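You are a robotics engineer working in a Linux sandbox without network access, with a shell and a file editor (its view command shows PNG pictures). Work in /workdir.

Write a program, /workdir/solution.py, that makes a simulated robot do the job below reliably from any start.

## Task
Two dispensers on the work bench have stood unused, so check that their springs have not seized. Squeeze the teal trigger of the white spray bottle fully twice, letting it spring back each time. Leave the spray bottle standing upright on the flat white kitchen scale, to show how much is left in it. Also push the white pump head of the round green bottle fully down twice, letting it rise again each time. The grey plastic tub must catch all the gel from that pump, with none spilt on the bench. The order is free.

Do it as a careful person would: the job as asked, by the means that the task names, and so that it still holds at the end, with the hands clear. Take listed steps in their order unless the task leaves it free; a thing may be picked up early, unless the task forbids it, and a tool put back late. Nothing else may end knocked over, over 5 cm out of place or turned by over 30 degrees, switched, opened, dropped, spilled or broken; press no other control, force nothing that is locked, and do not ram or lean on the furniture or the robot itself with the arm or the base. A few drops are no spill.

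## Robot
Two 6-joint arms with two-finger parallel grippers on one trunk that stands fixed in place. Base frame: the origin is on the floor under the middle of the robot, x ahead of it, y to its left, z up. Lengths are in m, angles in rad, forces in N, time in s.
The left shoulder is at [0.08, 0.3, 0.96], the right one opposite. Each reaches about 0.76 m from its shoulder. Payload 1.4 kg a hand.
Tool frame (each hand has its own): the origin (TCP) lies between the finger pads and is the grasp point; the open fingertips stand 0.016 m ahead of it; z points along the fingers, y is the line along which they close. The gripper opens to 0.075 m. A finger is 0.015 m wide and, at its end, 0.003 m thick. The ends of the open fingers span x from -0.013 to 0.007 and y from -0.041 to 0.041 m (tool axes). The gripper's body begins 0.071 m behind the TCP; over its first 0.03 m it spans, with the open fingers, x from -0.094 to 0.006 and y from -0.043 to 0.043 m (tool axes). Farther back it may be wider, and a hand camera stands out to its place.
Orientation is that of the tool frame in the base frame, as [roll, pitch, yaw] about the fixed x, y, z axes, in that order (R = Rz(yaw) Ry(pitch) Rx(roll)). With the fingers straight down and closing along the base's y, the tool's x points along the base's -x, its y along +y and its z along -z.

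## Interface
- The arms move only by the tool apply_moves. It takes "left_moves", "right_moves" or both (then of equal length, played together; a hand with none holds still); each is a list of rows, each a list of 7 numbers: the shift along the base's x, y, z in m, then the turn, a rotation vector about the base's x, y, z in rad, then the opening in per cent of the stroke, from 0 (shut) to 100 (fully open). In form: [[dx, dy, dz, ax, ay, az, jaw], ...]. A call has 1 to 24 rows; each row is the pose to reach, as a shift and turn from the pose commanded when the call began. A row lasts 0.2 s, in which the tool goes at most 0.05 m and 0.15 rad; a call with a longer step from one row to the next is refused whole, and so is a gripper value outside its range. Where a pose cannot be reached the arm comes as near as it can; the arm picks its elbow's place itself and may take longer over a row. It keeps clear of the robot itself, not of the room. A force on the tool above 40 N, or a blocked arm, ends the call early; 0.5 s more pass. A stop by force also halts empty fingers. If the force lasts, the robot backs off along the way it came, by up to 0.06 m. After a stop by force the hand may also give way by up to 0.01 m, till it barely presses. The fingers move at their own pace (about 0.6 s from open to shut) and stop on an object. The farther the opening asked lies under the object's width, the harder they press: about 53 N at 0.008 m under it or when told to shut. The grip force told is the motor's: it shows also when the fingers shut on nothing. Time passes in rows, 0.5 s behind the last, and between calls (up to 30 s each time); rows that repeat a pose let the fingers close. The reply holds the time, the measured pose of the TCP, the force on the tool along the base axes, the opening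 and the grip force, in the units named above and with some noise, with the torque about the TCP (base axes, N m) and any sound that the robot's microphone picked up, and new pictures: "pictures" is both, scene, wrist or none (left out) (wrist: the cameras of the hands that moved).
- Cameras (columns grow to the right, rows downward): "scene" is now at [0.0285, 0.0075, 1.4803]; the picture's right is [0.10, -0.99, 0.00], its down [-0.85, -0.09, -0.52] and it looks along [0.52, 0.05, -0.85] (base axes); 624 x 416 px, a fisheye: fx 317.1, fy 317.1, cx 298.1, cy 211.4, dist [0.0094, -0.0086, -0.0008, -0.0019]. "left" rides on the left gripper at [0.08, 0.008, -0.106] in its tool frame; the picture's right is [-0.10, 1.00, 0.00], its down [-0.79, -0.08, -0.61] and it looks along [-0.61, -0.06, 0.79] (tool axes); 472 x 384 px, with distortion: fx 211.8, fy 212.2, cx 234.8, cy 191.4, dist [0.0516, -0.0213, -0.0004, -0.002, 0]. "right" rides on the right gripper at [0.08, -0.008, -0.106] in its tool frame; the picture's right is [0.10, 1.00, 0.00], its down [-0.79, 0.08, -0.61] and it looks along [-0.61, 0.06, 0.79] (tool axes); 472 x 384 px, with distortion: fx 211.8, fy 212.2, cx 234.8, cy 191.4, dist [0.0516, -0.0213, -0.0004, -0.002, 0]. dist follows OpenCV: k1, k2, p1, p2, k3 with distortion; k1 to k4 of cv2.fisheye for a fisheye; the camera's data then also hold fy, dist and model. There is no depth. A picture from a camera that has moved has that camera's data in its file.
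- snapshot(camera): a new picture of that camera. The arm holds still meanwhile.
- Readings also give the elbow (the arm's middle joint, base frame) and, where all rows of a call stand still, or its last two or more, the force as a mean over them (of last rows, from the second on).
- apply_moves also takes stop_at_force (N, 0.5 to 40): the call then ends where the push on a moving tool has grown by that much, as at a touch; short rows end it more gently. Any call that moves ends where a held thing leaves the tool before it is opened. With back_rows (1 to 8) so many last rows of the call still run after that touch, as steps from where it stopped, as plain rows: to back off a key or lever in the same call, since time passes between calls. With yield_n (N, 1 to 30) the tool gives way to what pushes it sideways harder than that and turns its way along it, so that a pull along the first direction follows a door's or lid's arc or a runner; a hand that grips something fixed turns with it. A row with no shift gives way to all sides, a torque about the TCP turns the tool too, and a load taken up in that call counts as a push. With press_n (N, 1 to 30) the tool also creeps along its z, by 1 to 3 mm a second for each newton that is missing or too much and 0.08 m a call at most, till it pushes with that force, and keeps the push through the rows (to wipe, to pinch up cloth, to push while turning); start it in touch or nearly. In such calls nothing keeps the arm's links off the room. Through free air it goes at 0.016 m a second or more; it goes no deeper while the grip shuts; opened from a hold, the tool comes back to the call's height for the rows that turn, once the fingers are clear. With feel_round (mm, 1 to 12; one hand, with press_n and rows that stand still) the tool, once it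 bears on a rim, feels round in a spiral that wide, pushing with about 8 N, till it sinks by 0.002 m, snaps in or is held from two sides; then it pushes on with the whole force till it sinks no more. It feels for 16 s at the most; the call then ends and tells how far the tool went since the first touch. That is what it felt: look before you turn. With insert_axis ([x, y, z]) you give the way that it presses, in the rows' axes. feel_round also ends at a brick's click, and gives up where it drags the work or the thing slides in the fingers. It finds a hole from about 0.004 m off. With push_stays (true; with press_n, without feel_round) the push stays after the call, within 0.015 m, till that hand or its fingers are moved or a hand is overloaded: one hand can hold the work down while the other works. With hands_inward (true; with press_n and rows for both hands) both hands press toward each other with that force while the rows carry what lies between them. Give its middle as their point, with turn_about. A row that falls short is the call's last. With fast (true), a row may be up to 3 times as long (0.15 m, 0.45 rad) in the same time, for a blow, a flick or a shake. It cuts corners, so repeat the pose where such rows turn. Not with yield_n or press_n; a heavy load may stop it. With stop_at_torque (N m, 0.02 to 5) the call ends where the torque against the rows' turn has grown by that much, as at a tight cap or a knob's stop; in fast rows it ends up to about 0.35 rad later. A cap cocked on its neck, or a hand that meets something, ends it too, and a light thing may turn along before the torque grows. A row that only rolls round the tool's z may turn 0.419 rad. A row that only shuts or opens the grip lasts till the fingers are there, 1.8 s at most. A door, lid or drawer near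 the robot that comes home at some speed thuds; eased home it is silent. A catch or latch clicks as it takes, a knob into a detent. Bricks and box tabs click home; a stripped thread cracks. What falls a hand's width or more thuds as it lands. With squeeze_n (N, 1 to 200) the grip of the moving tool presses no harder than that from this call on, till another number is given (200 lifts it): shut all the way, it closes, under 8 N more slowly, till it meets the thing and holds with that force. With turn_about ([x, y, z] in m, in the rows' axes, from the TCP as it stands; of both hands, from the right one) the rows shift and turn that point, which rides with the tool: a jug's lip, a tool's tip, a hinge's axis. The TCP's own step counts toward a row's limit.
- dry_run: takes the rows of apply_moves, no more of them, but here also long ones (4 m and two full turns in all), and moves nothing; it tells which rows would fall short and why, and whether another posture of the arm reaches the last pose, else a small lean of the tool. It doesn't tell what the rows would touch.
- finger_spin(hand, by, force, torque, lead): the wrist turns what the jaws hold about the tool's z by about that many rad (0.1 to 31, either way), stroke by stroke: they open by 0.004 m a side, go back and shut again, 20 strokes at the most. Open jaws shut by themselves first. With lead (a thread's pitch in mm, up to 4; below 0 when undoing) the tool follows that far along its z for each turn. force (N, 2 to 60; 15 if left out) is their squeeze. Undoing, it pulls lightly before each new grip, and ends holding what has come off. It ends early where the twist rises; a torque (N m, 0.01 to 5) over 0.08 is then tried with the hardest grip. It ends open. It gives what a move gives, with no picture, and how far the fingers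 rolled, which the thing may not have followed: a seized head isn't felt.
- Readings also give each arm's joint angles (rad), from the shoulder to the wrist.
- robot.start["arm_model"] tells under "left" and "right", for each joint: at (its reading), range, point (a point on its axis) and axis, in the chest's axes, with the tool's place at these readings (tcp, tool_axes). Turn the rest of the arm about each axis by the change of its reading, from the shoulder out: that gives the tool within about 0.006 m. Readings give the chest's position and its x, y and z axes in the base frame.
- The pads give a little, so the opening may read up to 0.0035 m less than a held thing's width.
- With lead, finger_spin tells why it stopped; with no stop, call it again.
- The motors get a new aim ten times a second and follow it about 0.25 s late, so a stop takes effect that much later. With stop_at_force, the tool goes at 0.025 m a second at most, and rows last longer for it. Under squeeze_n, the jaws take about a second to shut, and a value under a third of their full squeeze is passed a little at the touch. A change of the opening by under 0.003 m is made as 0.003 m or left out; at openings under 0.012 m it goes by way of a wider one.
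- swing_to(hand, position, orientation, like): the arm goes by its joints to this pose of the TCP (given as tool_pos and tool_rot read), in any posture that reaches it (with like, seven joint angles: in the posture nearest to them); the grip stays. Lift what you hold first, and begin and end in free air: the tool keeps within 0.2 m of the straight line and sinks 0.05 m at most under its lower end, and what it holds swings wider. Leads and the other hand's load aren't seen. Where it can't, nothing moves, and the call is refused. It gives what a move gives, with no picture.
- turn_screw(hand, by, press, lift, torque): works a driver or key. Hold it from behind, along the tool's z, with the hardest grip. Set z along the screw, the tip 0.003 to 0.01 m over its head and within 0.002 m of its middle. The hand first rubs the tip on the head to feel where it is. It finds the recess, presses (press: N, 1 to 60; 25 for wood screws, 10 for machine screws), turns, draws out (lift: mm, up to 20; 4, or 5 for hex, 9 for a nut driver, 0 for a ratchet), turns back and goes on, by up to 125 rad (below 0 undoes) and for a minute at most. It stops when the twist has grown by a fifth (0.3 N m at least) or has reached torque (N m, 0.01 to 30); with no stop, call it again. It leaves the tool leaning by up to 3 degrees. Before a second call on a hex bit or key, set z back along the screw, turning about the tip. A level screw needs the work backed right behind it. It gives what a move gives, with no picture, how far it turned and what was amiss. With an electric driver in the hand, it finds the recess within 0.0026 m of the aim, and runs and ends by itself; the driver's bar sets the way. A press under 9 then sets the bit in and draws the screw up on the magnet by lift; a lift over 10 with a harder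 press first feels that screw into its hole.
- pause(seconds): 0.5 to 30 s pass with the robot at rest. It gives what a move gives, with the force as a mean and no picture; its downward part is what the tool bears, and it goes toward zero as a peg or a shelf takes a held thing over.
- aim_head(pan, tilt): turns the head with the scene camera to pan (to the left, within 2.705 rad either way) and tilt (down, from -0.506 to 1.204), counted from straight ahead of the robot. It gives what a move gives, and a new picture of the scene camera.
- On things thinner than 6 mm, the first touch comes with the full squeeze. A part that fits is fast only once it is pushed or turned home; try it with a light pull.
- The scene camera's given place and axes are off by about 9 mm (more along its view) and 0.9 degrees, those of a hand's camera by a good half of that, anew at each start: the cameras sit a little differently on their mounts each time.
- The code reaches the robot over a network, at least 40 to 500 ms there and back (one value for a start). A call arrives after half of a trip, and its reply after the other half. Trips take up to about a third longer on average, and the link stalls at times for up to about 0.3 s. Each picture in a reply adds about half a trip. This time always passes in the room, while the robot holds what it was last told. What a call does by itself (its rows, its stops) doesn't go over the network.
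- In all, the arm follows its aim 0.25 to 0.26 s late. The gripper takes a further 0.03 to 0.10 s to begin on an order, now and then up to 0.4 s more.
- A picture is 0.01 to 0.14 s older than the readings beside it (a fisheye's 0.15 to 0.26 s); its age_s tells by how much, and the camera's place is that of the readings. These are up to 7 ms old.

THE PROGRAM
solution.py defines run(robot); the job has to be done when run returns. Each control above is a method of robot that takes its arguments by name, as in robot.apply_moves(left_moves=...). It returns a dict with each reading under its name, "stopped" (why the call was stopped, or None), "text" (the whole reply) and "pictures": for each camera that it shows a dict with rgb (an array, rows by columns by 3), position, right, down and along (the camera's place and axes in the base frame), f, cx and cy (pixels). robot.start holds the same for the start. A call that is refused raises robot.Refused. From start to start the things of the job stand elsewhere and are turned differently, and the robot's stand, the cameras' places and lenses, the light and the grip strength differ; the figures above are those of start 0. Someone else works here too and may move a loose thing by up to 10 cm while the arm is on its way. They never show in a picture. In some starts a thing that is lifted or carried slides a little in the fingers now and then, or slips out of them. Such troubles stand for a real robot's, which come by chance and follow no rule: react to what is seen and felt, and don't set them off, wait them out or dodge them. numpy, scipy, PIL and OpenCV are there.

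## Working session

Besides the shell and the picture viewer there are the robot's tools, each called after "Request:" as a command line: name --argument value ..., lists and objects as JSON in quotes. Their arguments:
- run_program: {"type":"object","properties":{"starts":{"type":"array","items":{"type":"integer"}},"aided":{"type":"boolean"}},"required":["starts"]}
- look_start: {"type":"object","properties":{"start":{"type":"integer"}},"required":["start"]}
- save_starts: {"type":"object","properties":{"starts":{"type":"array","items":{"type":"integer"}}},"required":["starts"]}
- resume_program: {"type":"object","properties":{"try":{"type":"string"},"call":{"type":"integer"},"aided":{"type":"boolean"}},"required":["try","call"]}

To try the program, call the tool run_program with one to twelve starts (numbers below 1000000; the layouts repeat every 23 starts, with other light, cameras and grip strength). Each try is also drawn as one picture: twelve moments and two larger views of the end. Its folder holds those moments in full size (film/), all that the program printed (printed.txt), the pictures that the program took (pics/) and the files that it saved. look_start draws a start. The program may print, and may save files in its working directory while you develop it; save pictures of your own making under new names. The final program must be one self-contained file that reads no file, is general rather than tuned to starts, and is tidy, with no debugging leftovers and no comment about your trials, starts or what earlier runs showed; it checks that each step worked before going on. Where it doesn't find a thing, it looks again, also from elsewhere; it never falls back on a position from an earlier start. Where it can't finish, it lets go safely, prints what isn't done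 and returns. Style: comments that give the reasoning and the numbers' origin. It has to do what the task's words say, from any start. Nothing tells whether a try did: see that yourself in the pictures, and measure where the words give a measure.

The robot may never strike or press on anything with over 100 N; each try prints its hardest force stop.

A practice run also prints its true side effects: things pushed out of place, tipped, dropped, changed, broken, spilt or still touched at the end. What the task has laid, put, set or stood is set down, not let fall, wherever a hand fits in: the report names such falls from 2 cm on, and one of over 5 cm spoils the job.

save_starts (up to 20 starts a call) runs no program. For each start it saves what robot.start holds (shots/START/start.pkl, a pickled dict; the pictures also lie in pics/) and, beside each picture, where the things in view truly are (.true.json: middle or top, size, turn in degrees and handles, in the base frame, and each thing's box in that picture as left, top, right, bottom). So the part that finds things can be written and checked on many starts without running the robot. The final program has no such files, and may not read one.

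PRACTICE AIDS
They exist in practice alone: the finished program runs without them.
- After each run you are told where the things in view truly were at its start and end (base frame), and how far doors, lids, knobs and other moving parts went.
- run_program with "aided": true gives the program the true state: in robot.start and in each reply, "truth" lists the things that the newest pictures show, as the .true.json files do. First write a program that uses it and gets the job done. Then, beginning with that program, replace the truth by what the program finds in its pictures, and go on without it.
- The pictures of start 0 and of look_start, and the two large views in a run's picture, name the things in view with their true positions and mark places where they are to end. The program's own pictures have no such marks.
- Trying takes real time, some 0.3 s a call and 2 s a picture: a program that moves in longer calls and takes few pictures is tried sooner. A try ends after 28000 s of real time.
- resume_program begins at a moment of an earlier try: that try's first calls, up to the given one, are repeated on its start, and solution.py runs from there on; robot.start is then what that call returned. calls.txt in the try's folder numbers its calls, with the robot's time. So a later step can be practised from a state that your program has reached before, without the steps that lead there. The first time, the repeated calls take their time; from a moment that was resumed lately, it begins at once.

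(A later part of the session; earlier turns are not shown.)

Request:
run_program --starts '[230,231,232,233,234,235,236,237,238,239,240,241]' --aided false

```text
start 230: the program ran to its end; ended at 222 s after 131 calls; force stops 0; side effects: none; picture: runs/042_start230/film.png
truly, at the start (base frame, m): spray bottle trigger middle [0.504, 0.043, 1.085], turned to -0.0 degrees (shut 0.0, open 20.0); spray bottle middle [0.532, 0.066, 0.995], turned 39.0 degrees; kitchen scale pan top [0.548, 0.26, 0.878], turned -90.0 degrees; stain gel pump middle [0.592, -0.15, 1.038], slid to -0.0 (shut 0.0, open 0.013); kitchen scale tare button middle [0.444, 0.205, 0.879], slid to -0.0 (shut 0.0, open 0.002); kitchen scale middle [0.53, 0.26, 0.869], turned -90.0 degrees; drip tub middle [0.57, -0.2, 0.91], turned 90.0 degrees; sponge middle [0.7, 0.32, 0.876]; stain gel pump bottle middle [0.57, -0.15, 0.934], turned 90.0 degrees; soap end middle [0.73, 0.13, 0.867], turned 60.0 degrees; face cloth middle [0.53, 0.679, 0.863], its own corners [[0.621, 0.572, 0.863], [0.638, 0.768, 0.863], [0.442, 0.783, 0.863], [0.422, 0.59, 0.864]], 100% lying open; enamel bowl middle [0.82, 0.23, 0.888], turned 90.0 degrees; docket pad middle [0.72, -0.42, 0.864], turned -90.0 degrees; dosing cup middle [0.82, 0.4, 0.898], turned -90.0 degrees; soap end middle [0.76, 0.06, 0.863], turned 110.0 degrees
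truly, at the end (base frame, m): spray bottle trigger middle [0.504, 0.235, 1.103], turned to -0.0 degrees (shut 0.0, open 20.0); spray bottle middle [0.535, 0.255, 1.013], turned 33.0 degrees; stain gel pump middle [0.592, -0.15, 1.038], slid to -0.0 (shut 0.0, open 0.013); kitchen scale middle [0.53, 0.26, 0.869], turned -90.0 degrees; stain gel pump bottle middle [0.57, -0.15, 0.934], turned 90.0 degrees; drip tub middle [0.57, -0.2, 0.91], turned 90.0 degrees; sponge middle [0.7, 0.32, 0.876]; docket pad middle [0.72, -0.42, 0.864], turned -90.0 degrees
truly, parts that move: spray bottle trigger turns from 0 (shut) to 20 (open) degrees: -0 at the start, -0 to 20 on the way, -0 at the end; stain gel pump slides from 0 (shut) to 13 (open) mm: -0 at the start, -0 to 13 on the way, -0 at the end; kitchen scale tare button slides from 0 (shut) to 2 (open) mm: -0 at the start, -0 to -0 on the way, -0 at the end; bobble remover switch turns from 0 (shut) to 50 (open) degrees: -0 at the start, -0 to -0 on the way, -0 at the end
done

start 231: the program ran to its end; ended at 169 s after 132 calls; force stops 0; side effects: none; picture: runs/042_start231/film.png
truly, at the start (base frame, m): spray bottle middle [0.511, 0.033, 0.995], turned 171.0 degrees; kitchen scale pan top [0.598, 0.26, 0.878], turned -90.0 degrees; stain gel pump middle [0.642, -0.15, 1.038], slid to -0.0 (shut 0.0, open 0.013); kitchen scale middle [0.58, 0.26, 0.869], turned -90.0 degrees; drip tub middle [0.62, -0.2, 0.91], turned 90.0 degrees; stain gel pump bottle middle [0.62, -0.15, 0.934], turned 90.0 degrees; sponge middle [0.75, 0.32, 0.876]; soap end middle [0.78, 0.13, 0.867], turned 60.0 degrees; face cloth middle [0.58, 0.679, 0.863], its own corners [[0.671, 0.572, 0.863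], [0.688, 0.768, 0.863], [0.492, 0.783, 0.863], [0.472, 0.59, 0.864]], 100% lying open
truly, at the end (base frame, m): spray bottle trigger middle [0.614, 0.232, 1.103], turned to -0.0 degrees (shut 0.0, open 20.0); spray bottle middle [0.599, 0.265, 1.013], turned 115.0 degrees; kitchen scale pan top [0.598, 0.26, 0.878], turned -90.0 degrees; stain gel pump middle [0.641, -0.15, 1.038], slid to -0.0 (shut 0.0, open 0.013); kitchen scale middle [0.58, 0.26, 0.869], turned -90.0 degrees; drip tub middle [0.62, -0.2, 0.91], turned 90.0 degrees; stain gel pump bottle middle [0.62, -0.15, 0.934], turned 90.0 degrees
truly, parts that move: stain gel pump slides from 0 (shut) to 13 (open) mm: -0 at the start, -0 to 12.9 on the way, -0 at the end; spray bottle trigger turns from 0 (shut) to 20 (open) degrees: -0 at the start, -0 to 20 on the way, -0 at the end; bobble remover switch turns from 0 (shut) to 50 (open) degrees: -0 at the start, -0 to -0 on the way, -0 at the end
done

start 232: the program ran to its end; ended at 173 s after 125 calls; force stops 0; side effects: none; picture: runs/042_start232/film.png
truly, at the start (base frame, m): spray bottle trigger middle [0.6, 0.067, 1.085], turned to -0.0 degrees (shut 0.0, open 20.0); spray bottle middle [0.582, 0.099, 0.995], turned 119.0 degrees; kitchen scale pan top [0.498, 0.26, 0.878], turned -90.0 degrees; stain gel pump middle [0.542, -0.15, 1.038], slid to -0.0 (shut 0.0, open 0.013); drip tub middle [0.52, -0.2, 0.91], turned 90.0 degrees; kitchen scale middle [0.48, 0.26, 0.869], turned -90.0 degrees; stain gel pump bottle middle [0.52, -0.15, 0.934], turned 90.0 degrees; sponge middle [0.65, 0.32, 0.876]; rubber stamp middle [0.67, -0.56, 0.899], turned -90.0 degrees; face cloth middle [0.48, 0.679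, 0.863], its own corners [[0.571, 0.572, 0.863], [0.588, 0.768, 0.863], [0.392, 0.783, 0.863], [0.372, 0.59, 0.864]], 100% lying open; knitted wool mat middle [0.828, -0.228, 0.863], its own corners [[0.919, -0.325, 0.863], [0.911, -0.128, 0.863], [0.742, -0.133, 0.863], [0.75, -0.33, 0.863]], 100% lying open; button blank dish middle [0.81, -0.44, 0.867], turned -90.0 degrees
truly, at the end (base frame, m): spray bottle trigger middle [0.51, 0.225, 1.103], turned to -0.0 degrees (shut 0.0, open 20.0); spray bottle middle [0.49, 0.256, 1.013], turned 123.0 degrees; stain gel pump middle [0.542, -0.15, 1.038], slid to -0.0 (shut 0.0, open 0.013); kitchen scale middle [0.48, 0.26, 0.869], turned -90.0 degrees; stain gel pump bottle middle [0.52, -0.15, 0.934], turned 90.0 degrees; drip tub middle [0.52, -0.2, 0.91], turned 90.0 degrees; sponge middle [0.65, 0.32, 0.876]; docket pad middle [0.67, -0.42, 0.864], turned -90.0 degrees; face cloth middle [0.48, 0.679, 0.863], its own corners [[0.571, 0.572, 0.863], [0.588, 0.768, 0.863], [0.392, 0.783, 0.863], [0.372, 0.59, 0.864]], 100% lying open
truly, parts that move: spray bottle trigger turns from 0 (shut) to 20 (open) degrees: -0 at the start, -0 to 20 on the way, -0 at the end; stain gel pump slides from 0 (shut) to 13 (open) mm: -0 at the start, -0 to 13 on the way, -0 at the end; kitchen scale tare button slides from 0 (shut) to 2 (open) mm: -0 at the start, -0 to -0 on the way, -0 at the end; bobble remover switch turns from 0 (shut) to 50 (open) degrees: -0 at the start, -0 to -0 on the way, -0 at the end; soap mill pusher lid turns from 0 (shut) to 100 (open) degrees: -0 at the start, -0 to -0 on the way, -0 at the end
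done

start 233: the program ran to its end; ended at 161 s after 136 calls; force stops 0; side effects: none; picture: runs/042_start233/film.png
truly, at the start (base frame, m): spray bottle trigger middle [0.506, 0.109, 1.085], turned to -0.0 degrees (shut 0.0, open 20.0); spray bottle middle [0.47, 0.119, 0.995], turned 163.0 degrees; kitchen scale pan top [0.548, 0.26, 0.878], turned -90.0 degrees; stain gel pump middle [0.592, -0.15, 1.038], slid to -0.0 (shut 0.0, open 0.013); kitchen scale middle [0.53, 0.26, 0.869], turned -90.0 degrees; drip tub middle [0.57, -0.2, 0.91], turned 90.0 degrees; sponge middle [0.7, 0.32, 0.876]; stain gel pump bottle middle [0.57, -0.15, 0.934], turned 90.0 degrees; soap end middle [0.73, 0.13, 0.867], turned 60.0 degrees; face cloth middle [0.53, 0.679, 0.863], its own corners [[0.621, 0.572, 0.863], [0.638, 0.768, 0.863], [0.442, 0.783, 0.863], [0.422, 0.59, 0.864]], 100% lying open; enamel bowl middle [0.82, 0.23, 0.888], turned 90.0 degrees; docket pad middle [0.72, -0.42, 0.864], turned -90.0 degrees; dosing cup middle [0.82, 0.4, 0.898], turned -90.0 degrees; soap end middle [0.76, 0.06, 0.863], turned 110.0 degrees
truly, at the end (base frame, m): spray bottle trigger middle [0.566, 0.228, 1.103], turned to -0.0 degrees (shut 0.0, open 20.0); spray bottle middle [0.546, 0.259, 1.013], turned 123.0 degrees; kitchen scale pan top [0.548, 0.26, 0.878], turned -90.0 degrees; stain gel pump middle [0.592, -0.15, 1.038], slid to -0.0 (shut 0.0, open 0.013); kitchen scale middle [0.53, 0.26, 0.869], turned -90.0 degrees; stain gel pump bottle middle [0.57, -0.15, 0.934], turned 90.0 degrees; drip tub middle [0.57, -0.2, 0.91], turned 90.0 degrees; sponge middle [0.7, 0.32, 0.876]
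truly, parts that move: spray bottle trigger turns from 0 (shut) to 20 (open) degrees: -0 at the start, -0 to 20 on the way, -0 at the end; stain gel pump slides from 0 (shut) to 13 (open) mm: -0 at the start, -0 to 13 on the way, -0 at the end; kitchen scale tare button slides from 0 (shut) to 2 (open) mm: -0 at the start, -0 to -0 on the way, -0 at the end; bobble remover switch turns from 0 (shut) to 50 (open) degrees: -0 at the start, -0 to -0 on the way, -0 at the end
done

start 234: the program ran to its end; ended at 184 s after 132 calls; force stops 0; side effects: none; picture: runs/042_start234/film.png
truly, at the start (base frame, m): spray bottle trigger middle [0.552, 0.019, 1.085], turned to -0.0 degrees (shut 0.0, open 20.0); spray bottle middle [0.532, 0.05, 0.995], turned 123.0 degrees; kitchen scale pan top [0.598, 0.21, 0.878], turned -90.0 degrees; stain gel pump middle [0.642, -0.2, 1.038], slid to -0.0 (shut 0.0, open 0.013); kitchen scale middle [0.58, 0.21, 0.869], turned -90.0 degrees; drip tub middle [0.62, -0.25, 0.91], turned 90.0 degrees; stain gel pump bottle middle [0.62, -0.2, 0.934], turned 90.0 degrees; sponge middle [0.75, 0.27, 0.876]; face cloth middle [0.58, 0.629, 0.863], its own corners [[0.671, 0.522, 0.863], [0.688, 0.718, 0.863], [0.492, 0.733, 0.863], [0.472, 0.54, 0.864]], 100% lying open; soap end middle [0.78, 0.08, 0.867], turned 60.0 degrees
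truly, at the end (base frame, m): spray bottle trigger middle [0.61, 0.178, 1.103], turned to -0.0 degrees (shut 0.0, open 20.0); spray bottle middle [0.596, 0.212, 1.013], turned 113.0 degrees; kitchen scale pan top [0.598, 0.21, 0.878], turned -90.0 degrees; stain gel pump middle [0.642, -0.2, 1.038], slid to -0.0 (shut 0.0, open 0.013); kitchen scale middle [0.58, 0.21, 0.869], turned -90.0 degrees; stain gel pump bottle middle [0.62, -0.2, 0.934], turned 90.0 degrees; drip tub middle [0.62, -0.25, 0.91], turned 90.0 degrees
truly, parts that move: spray bottle trigger turns from 0 (shut) to 20 (open) degrees: -0 at the start, -0 to 20 on the way, -0 at the end; stain gel pump slides from 0 (shut) to 13 (open) mm: -0 at the start, -0 to 13 on the way, -0 at the end; kitchen scale tare button slides from 0 (shut) to 2 (open) mm: -0 at the start, -0 to -0 on the way, -0 at the end; bobble remover switch turns from 0 (shut) to 50 (open) degrees: -0 at the start, -0 to -0 on the way, -0 at the end
done

start 235: the program ran to its end; ended at 194 s after 140 calls; force stops 0; side effects: none; picture: runs/042_start235/film.png
truly, at the start (base frame, m): spray bottle trigger middle [0.451, -0.029, 1.085], turned to -0.0 degrees (shut 0.0, open 20.0); spray bottle middle [0.448, 0.008, 0.995], turned 95.0 degrees; kitchen scale pan top [0.548, 0.21, 0.878], turned -90.0 degrees; stain gel pump middle [0.592, -0.2, 1.038], slid to -0.0 (shut 0.0, open 0.013); kitchen scale tare button middle [0.444, 0.155, 0.879], slid to -0.0 (shut 0.0, open 0.002); kitchen scale middle [0.53, 0.21, 0.869], turned -90.0 degrees; drip tub middle [0.57, -0.25, 0.91], turned 90.0 degrees; stain gel pump bottle middle [0.57, -0.2, 0.934], turned 90.0 degrees; sponge middle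 [0.7, 0.27, 0.876]; face cloth middle [0.53, 0.629, 0.863], its own corners [[0.621, 0.522, 0.863], [0.638, 0.718, 0.863], [0.442, 0.733, 0.863], [0.422, 0.54, 0.864]], 100% lying open; soap end middle [0.73, 0.08, 0.867], turned 60.0 degrees; dosing cup middle [0.82, 0.35, 0.898], turned -90.0 degrees; enamel bowl middle [0.82, 0.18, 0.888], turned 90.0 degrees; stirring paddle middle [0.72, 0.6, 0.865], turned 110.0 degrees; docket pad middle [0.72, -0.47, 0.864], turned -90.0 degrees
truly, at the end (base frame, m): spray bottle trigger middle [0.564, 0.181, 1.103], turned to -0.0 degrees (shut 0.0, open 20.0); spray bottle middle [0.548, 0.214, 1.013], turned 116.0 degrees; kitchen scale pan top [0.548, 0.21, 0.878], turned -90.0 degrees; stain gel pump middle [0.592, -0.2, 1.038], slid to -0.0 (shut 0.0, open 0.013); kitchen scale middle [0.53, 0.21, 0.869], turned -90.0 degrees; stain gel pump bottle middle [0.57, -0.2, 0.934], turned 90.0 degrees; drip tub middle [0.57, -0.25, 0.91], turned 90.0 degrees; sponge middle [0.7, 0.27, 0.876]; face cloth middle [0.53, 0.629, 0.863], its own corners [[0.621, 0.522, 0.863], [0.638, 0.718, 0.863], [0.442, 0.733, 0.863], [0.422, 0.54, 0.864]], 100% lying open
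truly, parts that move: spray bottle trigger turns from 0 (shut) to 20 (open) degrees: -0 at the start, -0 to 20 on the way, -0 at the end; stain gel pump slides from 0 (shut) to 13 (open) mm: -0 at the start, -0 to 13 on the way, -0 at the end; kitchen scale tare button slides from 0 (shut) to 2 (open) mm: -0 at the start, -0 to -0 on the way, -0 at the end; bobble remover switch turns from 0 (shut) to 50 (open) degrees: -0 at the start, -0 to -0 on the way, -0 at the end
done

start 236: the program ran to its end; ended at 187 s after 144 calls; force stops 0; side effects: none; picture: runs/042_start236/film.png
truly, at the start (base frame, m): spray bottle trigger middle [0.55, 0.01, 1.085], turned to -0.0 degrees (shut 0.0, open 20.0); spray bottle middle [0.563, 0.045, 0.995], turned 69.0 degrees; kitchen scale pan top [0.548, 0.26, 0.878], turned -90.0 degrees; stain gel pump middle [0.592, -0.15, 1.038], slid to -0.0 (shut 0.0, open 0.013); kitchen scale middle [0.53, 0.26, 0.869], turned -90.0 degrees; drip tub middle [0.57, -0.2, 0.91], turned 90.0 degrees; sponge middle [0.7, 0.32, 0.876]; stain gel pump bottle middle [0.57, -0.15, 0.934], turned 90.0 degrees; soap end middle [0.73, 0.13, 0.867], turned 60.0 degrees; enamel bowl middle [0.82, 0.23, 0.888], turned 90.0 degrees; docket pad middle [0.72, -0.42, 0.864], turned -90.0 degrees; dosing cup middle [0.82, 0.4, 0.898], turned -90.0 degrees; soap end middle [0.76, 0.06, 0.863], turned 110.0 degrees
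truly, at the end (base frame, m): spray bottle trigger middle [0.514, 0.242, 1.103], turned to -0.0 degrees (shut 0.0, open 20.0); spray bottle middle [0.545, 0.261, 1.013], turned 31.0 degrees; stain gel pump middle [0.592, -0.15, 1.038], slid to -0.0 (shut 0.0, open 0.013); kitchen scale middle [0.53, 0.26, 0.869], turned -90.0 degrees; stain gel pump bottle middle [0.57, -0.15, 0.934], turned 90.0 degrees; drip tub middle [0.57, -0.2, 0.91], turned 90.0 degrees; sponge middle [0.7, 0.32, 0.876]
truly, parts that move: spray bottle trigger turns from 0 (shut) to 20 (open) degrees: -0 at the start, -0 to 20 on the way, -0 at the end; stain gel pump slides from 0 (shut) to 13 (open) mm: -0 at the start, -0 to 13 on the way, -0 at the end; kitchen scale tare button slides from 0 (shut) to 2 (open) mm: -0 at the start, -0 to -0 on the way, -0 at the end; bobble remover switch turns from 0 (shut) to 50 (open) degrees: -0 at the start, -0 to -0 on the way, -0 at the end
done

start 237: the program ran to its end; ended at 168 s after 136 calls; force stops 0; side effects: none; picture: runs/042_start237/film.png
truly, at the start (base frame, m): spray bottle middle [0.533, 0.075, 0.995], turned 175.0 degrees; stain gel pump middle [0.592, -0.1, 1.038], slid to -0.0 (shut 0.0, open 0.013); kitchen scale tare button middle [0.444, 0.255, 0.879], slid to -0.0 (shut 0.0, open 0.002); kitchen scale middle [0.53, 0.31, 0.869], turned -90.0 degrees; drip tub middle [0.57, -0.15, 0.91], turned 90.0 degrees; sponge middle [0.7, 0.37, 0.876]; stain gel pump bottle middle [0.57, -0.1, 0.934], turned 90.0 degrees; soap end middle [0.73, 0.18, 0.867], turned 60.0 degrees; docket pad middle [0.72, -0.37, 0.864], turned -90.0 degrees; enamel bowl middle [0.82, 0.28, 0.888], turned 90.0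 degrees; dosing cup middle [0.82, 0.45, 0.898], turned -90.0 degrees; face cloth middle [0.53, 0.729, 0.863], its own corners [[0.621, 0.622, 0.863], [0.638, 0.818, 0.863], [0.442, 0.833, 0.863], [0.422, 0.64, 0.864]], 100% lying open
truly, at the end (base frame, m): spray bottle trigger middle [0.565, 0.278, 1.103], turned to -0.0 degrees (shut 0.0, open 20.0); spray bottle middle [0.543, 0.307, 1.013], turned 128.0 degrees; kitchen scale pan top [0.548, 0.31, 0.878], turned -90.0 degrees; stain gel pump middle [0.592, -0.1, 1.038], slid to -0.0 (shut 0.0, open 0.013); kitchen scale middle [0.53, 0.31, 0.869], turned -90.0 degrees; drip tub middle [0.57, -0.15, 0.91], turned 90.0 degrees; stain gel pump bottle middle [0.57, -0.1, 0.934], turned 90.0 degrees; sponge middle [0.7, 0.37, 0.876]
truly, parts that move: stain gel pump slides from 0 (shut) to 13 (open) mm: -0 at the start, -0 to 13 on the way, -0 at the end; kitchen scale tare button slides from 0 (shut) to 2 (open) mm: -0 at the start, -0 to -0 on the way, -0 at the end; spray bottle trigger turns from 0 (shut) to 20 (open) degrees: -0 at the start, -0 to 20 on the way, -0 at the end; bobble remover switch turns from 0 (shut) to 50 (open) degrees: -0 at the start, -0 to -0 on the way, -0 at the end
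done

start 238: the program ran to its end; ended at 163 s after 131 calls; force stops 0; side effects: none; picture: runs/042_start238/film.png
truly, at the start (base frame, m): spray bottle trigger middle [0.657, 0.065, 1.085], turned to -0.0 degrees (shut 0.0, open 20.0); spray bottle middle [0.634, 0.093, 0.995], turned 130.0 degrees; kitchen scale pan top [0.548, 0.26, 0.878], turned -90.0 degrees; stain gel pump middle [0.592, -0.15, 1.038], slid to -0.0 (shut 0.0, open 0.013); kitchen scale middle [0.53, 0.26, 0.869], turned -90.0 degrees; drip tub middle [0.57, -0.2, 0.91], turned 90.0 degrees; sponge middle [0.7, 0.32, 0.876]; stain gel pump bottle middle [0.57, -0.15, 0.934], turned 90.0 degrees; face cloth middle [0.53, 0.679, 0.863], its own corners [[0.621, 0.572, 0.863], [0.638, 0.768, 0.863], [0.442, 0.783, 0.863], [0.422, 0.59, 0.864]], 100% lying open; enamel bowl middle [0.82, 0.23, 0.888], turned 90.0 degrees; docket pad middle [0.72, -0.42, 0.864], turned -90.0 degrees; dosing cup middle [0.82, 0.4, 0.898], turned -90.0 degrees
truly, at the end (base frame, m): spray bottle trigger middle [0.554, 0.231, 1.103], turned to -0.0 degrees (shut 0.0, open 20.0); spray bottle middle [0.544, 0.266, 1.013], turned 106.0 degrees; kitchen scale pan top [0.548, 0.26, 0.878], turned -90.0 degrees; stain gel pump middle [0.592, -0.15, 1.038], slid to -0.0 (shut 0.0, open 0.013); kitchen scale middle [0.53, 0.26, 0.869], turned -90.0 degrees; stain gel pump bottle middle [0.57, -0.15, 0.934], turned 90.0 degrees; drip tub middle [0.57, -0.2, 0.91], turned 90.0 degrees; sponge middle [0.7, 0.32, 0.876]
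truly, parts that move: spray bottle trigger turns from 0 (shut) to 20 (open) degrees: -0 at the start, -0 to 20 on the way, -0 at the end; stain gel pump slides from 0 (shut) to 13 (open) mm: -0 at the start, -0 to 13 on the way, -0 at the end; kitchen scale tare button slides from 0 (shut) to 2 (open) mm: -0 at the start, -0 to -0 on the way, -0 at the end; bobble remover switch turns from 0 (shut) to 50 (open) degrees: -0 at the start, -0 to -0 on the way, -0 at the end; soap mill pusher lid turns from 0 (shut) to 100 (open) degrees: -0 at the start, -0 to -0 on the way, -0 at the end
done

start 239: the program ran to its end; ended at 187 s after 135 calls; force stops 0; side effects: none; picture: runs/042_start239/film.png
truly, at the start (base frame, m): spray bottle trigger middle [0.649, 0.017, 1.085], turned to -0.0 degrees (shut 0.0, open 20.0); spray bottle middle [0.622, 0.042, 0.995], turned 137.0 degrees; kitchen scale pan top [0.598, 0.21, 0.878], turned -90.0 degrees; stain gel pump middle [0.642, -0.2, 1.038], slid to -0.0 (shut 0.0, open 0.013); kitchen scale tare button middle [0.494, 0.155, 0.879], slid to -0.0 (shut 0.0, open 0.002); kitchen scale middle [0.58, 0.21, 0.869], turned -90.0 degrees; drip tub middle [0.62, -0.25, 0.91], turned 90.0 degrees; stain gel pump bottle middle [0.62, -0.2, 0.934], turned 90.0 degrees; sponge middle [0.75, 0.27, 0.876]; face cloth middle [0.58, 0.629, 0.863], its own corners [[0.671, 0.522, 0.863], [0.688, 0.718, 0.863], [0.492, 0.733, 0.863], [0.472, 0.54, 0.864]], 100% lying open
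truly, at the end (base frame, m): spray bottle trigger middle [0.608, 0.179, 1.103], turned to -0.0 degrees (shut 0.0, open 20.0); spray bottle middle [0.594, 0.213, 1.013], turned 113.0 degrees; kitchen scale pan top [0.598, 0.21, 0.878], turned -90.0 degrees; stain gel pump middle [0.642, -0.2, 1.038], slid to -0.0 (shut 0.0, open 0.013); stain gel pump bottle middle [0.62, -0.2, 0.934], turned 90.0 degrees; drip tub middle [0.62, -0.25, 0.91], turned 90.0 degrees; kitchen scale middle [0.58, 0.21, 0.869], turned -90.0 degrees
truly, parts that move: spray bottle trigger turns from 0 (shut) to 20 (open) degrees: -0 at the start, -0 to 20 on the way, -0 at the end; stain gel pump slides from 0 (shut) to 13 (open) mm: -0 at the start, -0 to 13 on the way, -0 at the end; kitchen scale tare button slides from 0 (shut) to 2 (open) mm: -0 at the start, -0 to -0 on the way, -0 at the end; bobble remover switch turns from 0 (shut) to 50 (open) degrees: -0 at the start, -0 to -0 on the way, -0 at the end
done

start 240: the program ran to its end; ended at 193 s after 137 calls; force stops 0; side effects: none; picture: runs/042_start240/film.png
truly, at the start (base frame, m): spray bottle trigger middle [0.416, 0.002, 1.085], turned to -0.0 degrees (shut 0.0, open 20.0); spray bottle middle [0.445, 0.024, 0.995], turned 38.0 degrees; kitchen scale pan top [0.498, 0.21, 0.878], turned -90.0 degrees; stain gel pump middle [0.542, -0.2, 1.038], slid to -0.0 (shut 0.0, open 0.013); kitchen scale tare button middle [0.394, 0.155, 0.879], slid to -0.0 (shut 0.0, open 0.002); kitchen scale middle [0.48, 0.21, 0.869], turned -90.0 degrees; sponge middle [0.65, 0.27, 0.876]; drip tub middle [0.52, -0.25, 0.91], turned 90.0 degrees; stain gel pump bottle middle [0.52, -0.2, 0.934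], turned 90.0 degrees; face cloth middle [0.48, 0.629, 0.863], its own corners [[0.571, 0.522, 0.863], [0.588, 0.718, 0.863], [0.392, 0.733, 0.863], [0.372, 0.54, 0.864]], 100% lying open
truly, at the end (base frame, m): spray bottle trigger middle [0.462, 0.194, 1.103], turned to -0.0 degrees (shut 0.0, open 20.0); spray bottle middle [0.494, 0.211, 1.013], turned 27.0 degrees; stain gel pump middle [0.542, -0.2, 1.038], slid to -0.0 (shut 0.0, open 0.013); stain gel pump bottle middle [0.52, -0.2, 0.934], turned 90.0 degrees; kitchen scale middle [0.48, 0.21, 0.869], turned -90.0 degrees; drip tub middle [0.52, -0.25, 0.91], turned 90.0 degrees; sponge middle [0.65, 0.27, 0.876]; face cloth middle [0.48, 0.629, 0.863], its own corners [[0.571, 0.522, 0.863], [0.588, 0.718, 0.863], [0.392, 0.733, 0.863], [0.372, 0.54, 0.864]], 100% lying open; docket pad middle [0.67, -0.47, 0.864], turned -90.0 degrees
truly, parts that move: spray bottle trigger turns from 0 (shut) to 20 (open) degrees: -0 at the start, -0 to 20 on the way, -0 at the end; stain gel pump slides from 0 (shut) to 13 (open) mm: -0 at the start, -0 to 13 on the way, -0 at the end; kitchen scale tare button slides from 0 (shut) to 2 (open) mm: -0 at the start, -0 to -0 on the way, -0 at the end; bobble remover switch turns from 0 (shut) to 50 (open) degrees: -0 at the start, -0 to -0 on the way, -0 at the end
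done

start 241: the program ran to its end; ended at 192 s after 128 calls; force stops 0; side effects: none; picture: runs/042_start241/film.png
truly, at the start (base frame, m): spray bottle trigger middle [0.485, 0.066, 1.085], turned to -0.0 degrees (shut 0.0, open 20.0); spray bottle middle [0.483, 0.103, 0.995], turned 92.0 degrees; kitchen scale pan top [0.598, 0.26, 0.878], turned -90.0 degrees; stain gel pump middle [0.642, -0.15, 1.038], slid to -0.0 (shut 0.0, open 0.013); kitchen scale middle [0.58, 0.26, 0.869], turned -90.0 degrees; drip tub middle [0.62, -0.2, 0.91], turned 90.0 degrees; stain gel pump bottle middle [0.62, -0.15, 0.934], turned 90.0 degrees; sponge middle [0.75, 0.32, 0.876]; face cloth middle [0.58, 0.679, 0.863], its own corners [[0.671, 0.572, 0.863], [0.688, 0.768, 0.863], [0.492, 0.783, 0.863], [0.472, 0.59, 0.864]], 100% lying open
truly, at the end (base frame, m): spray bottle trigger middle [0.558, 0.246, 1.103], turned to -0.0 degrees (shut 0.0, open 20.0); spray bottle middle [0.592, 0.261, 1.013], turned 24.0 degrees; stain gel pump middle [0.642, -0.15, 1.038], slid to -0.0 (shut 0.0, open 0.013); kitchen scale middle [0.58, 0.26, 0.869], turned -90.0 degrees; stain gel pump bottle middle [0.62, -0.15, 0.934], turned 90.0 degrees; drip tub middle [0.62, -0.2, 0.91], turned 90.0 degrees
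truly, parts that move: spray bottle trigger turns from 0 (shut) to 20 (open) degrees: -0 at the start, -0 to 20 on the way, -0 at the end; stain gel pump slides from 0 (shut) to 13 (open) mm: -0 at the start, -0 to 13 on the way, -0 at the end; kitchen scale tare button slides from 0 (shut) to 2 (open) mm: -0 at the start, -0 to -0 on the way, -0 at the end; bobble remover switch turns from 0 (shut) to 50 (open) degrees: -0 at the start, -0 to -0 on the way, -0 at the end
done
```

```bash
cd /workdir && cmp solution.py tmp/solution_final_candidate.py && wc -l solution.py && ls runs | tail -15
```

```text
1046 solution.py
041_start43
041_start44
041_start45
042_start230
042_start231
042_start232
042_start233
042_start234
042_start235
042_start236
042_start237
042_start238
042_start239
042_start240
042_start241
```

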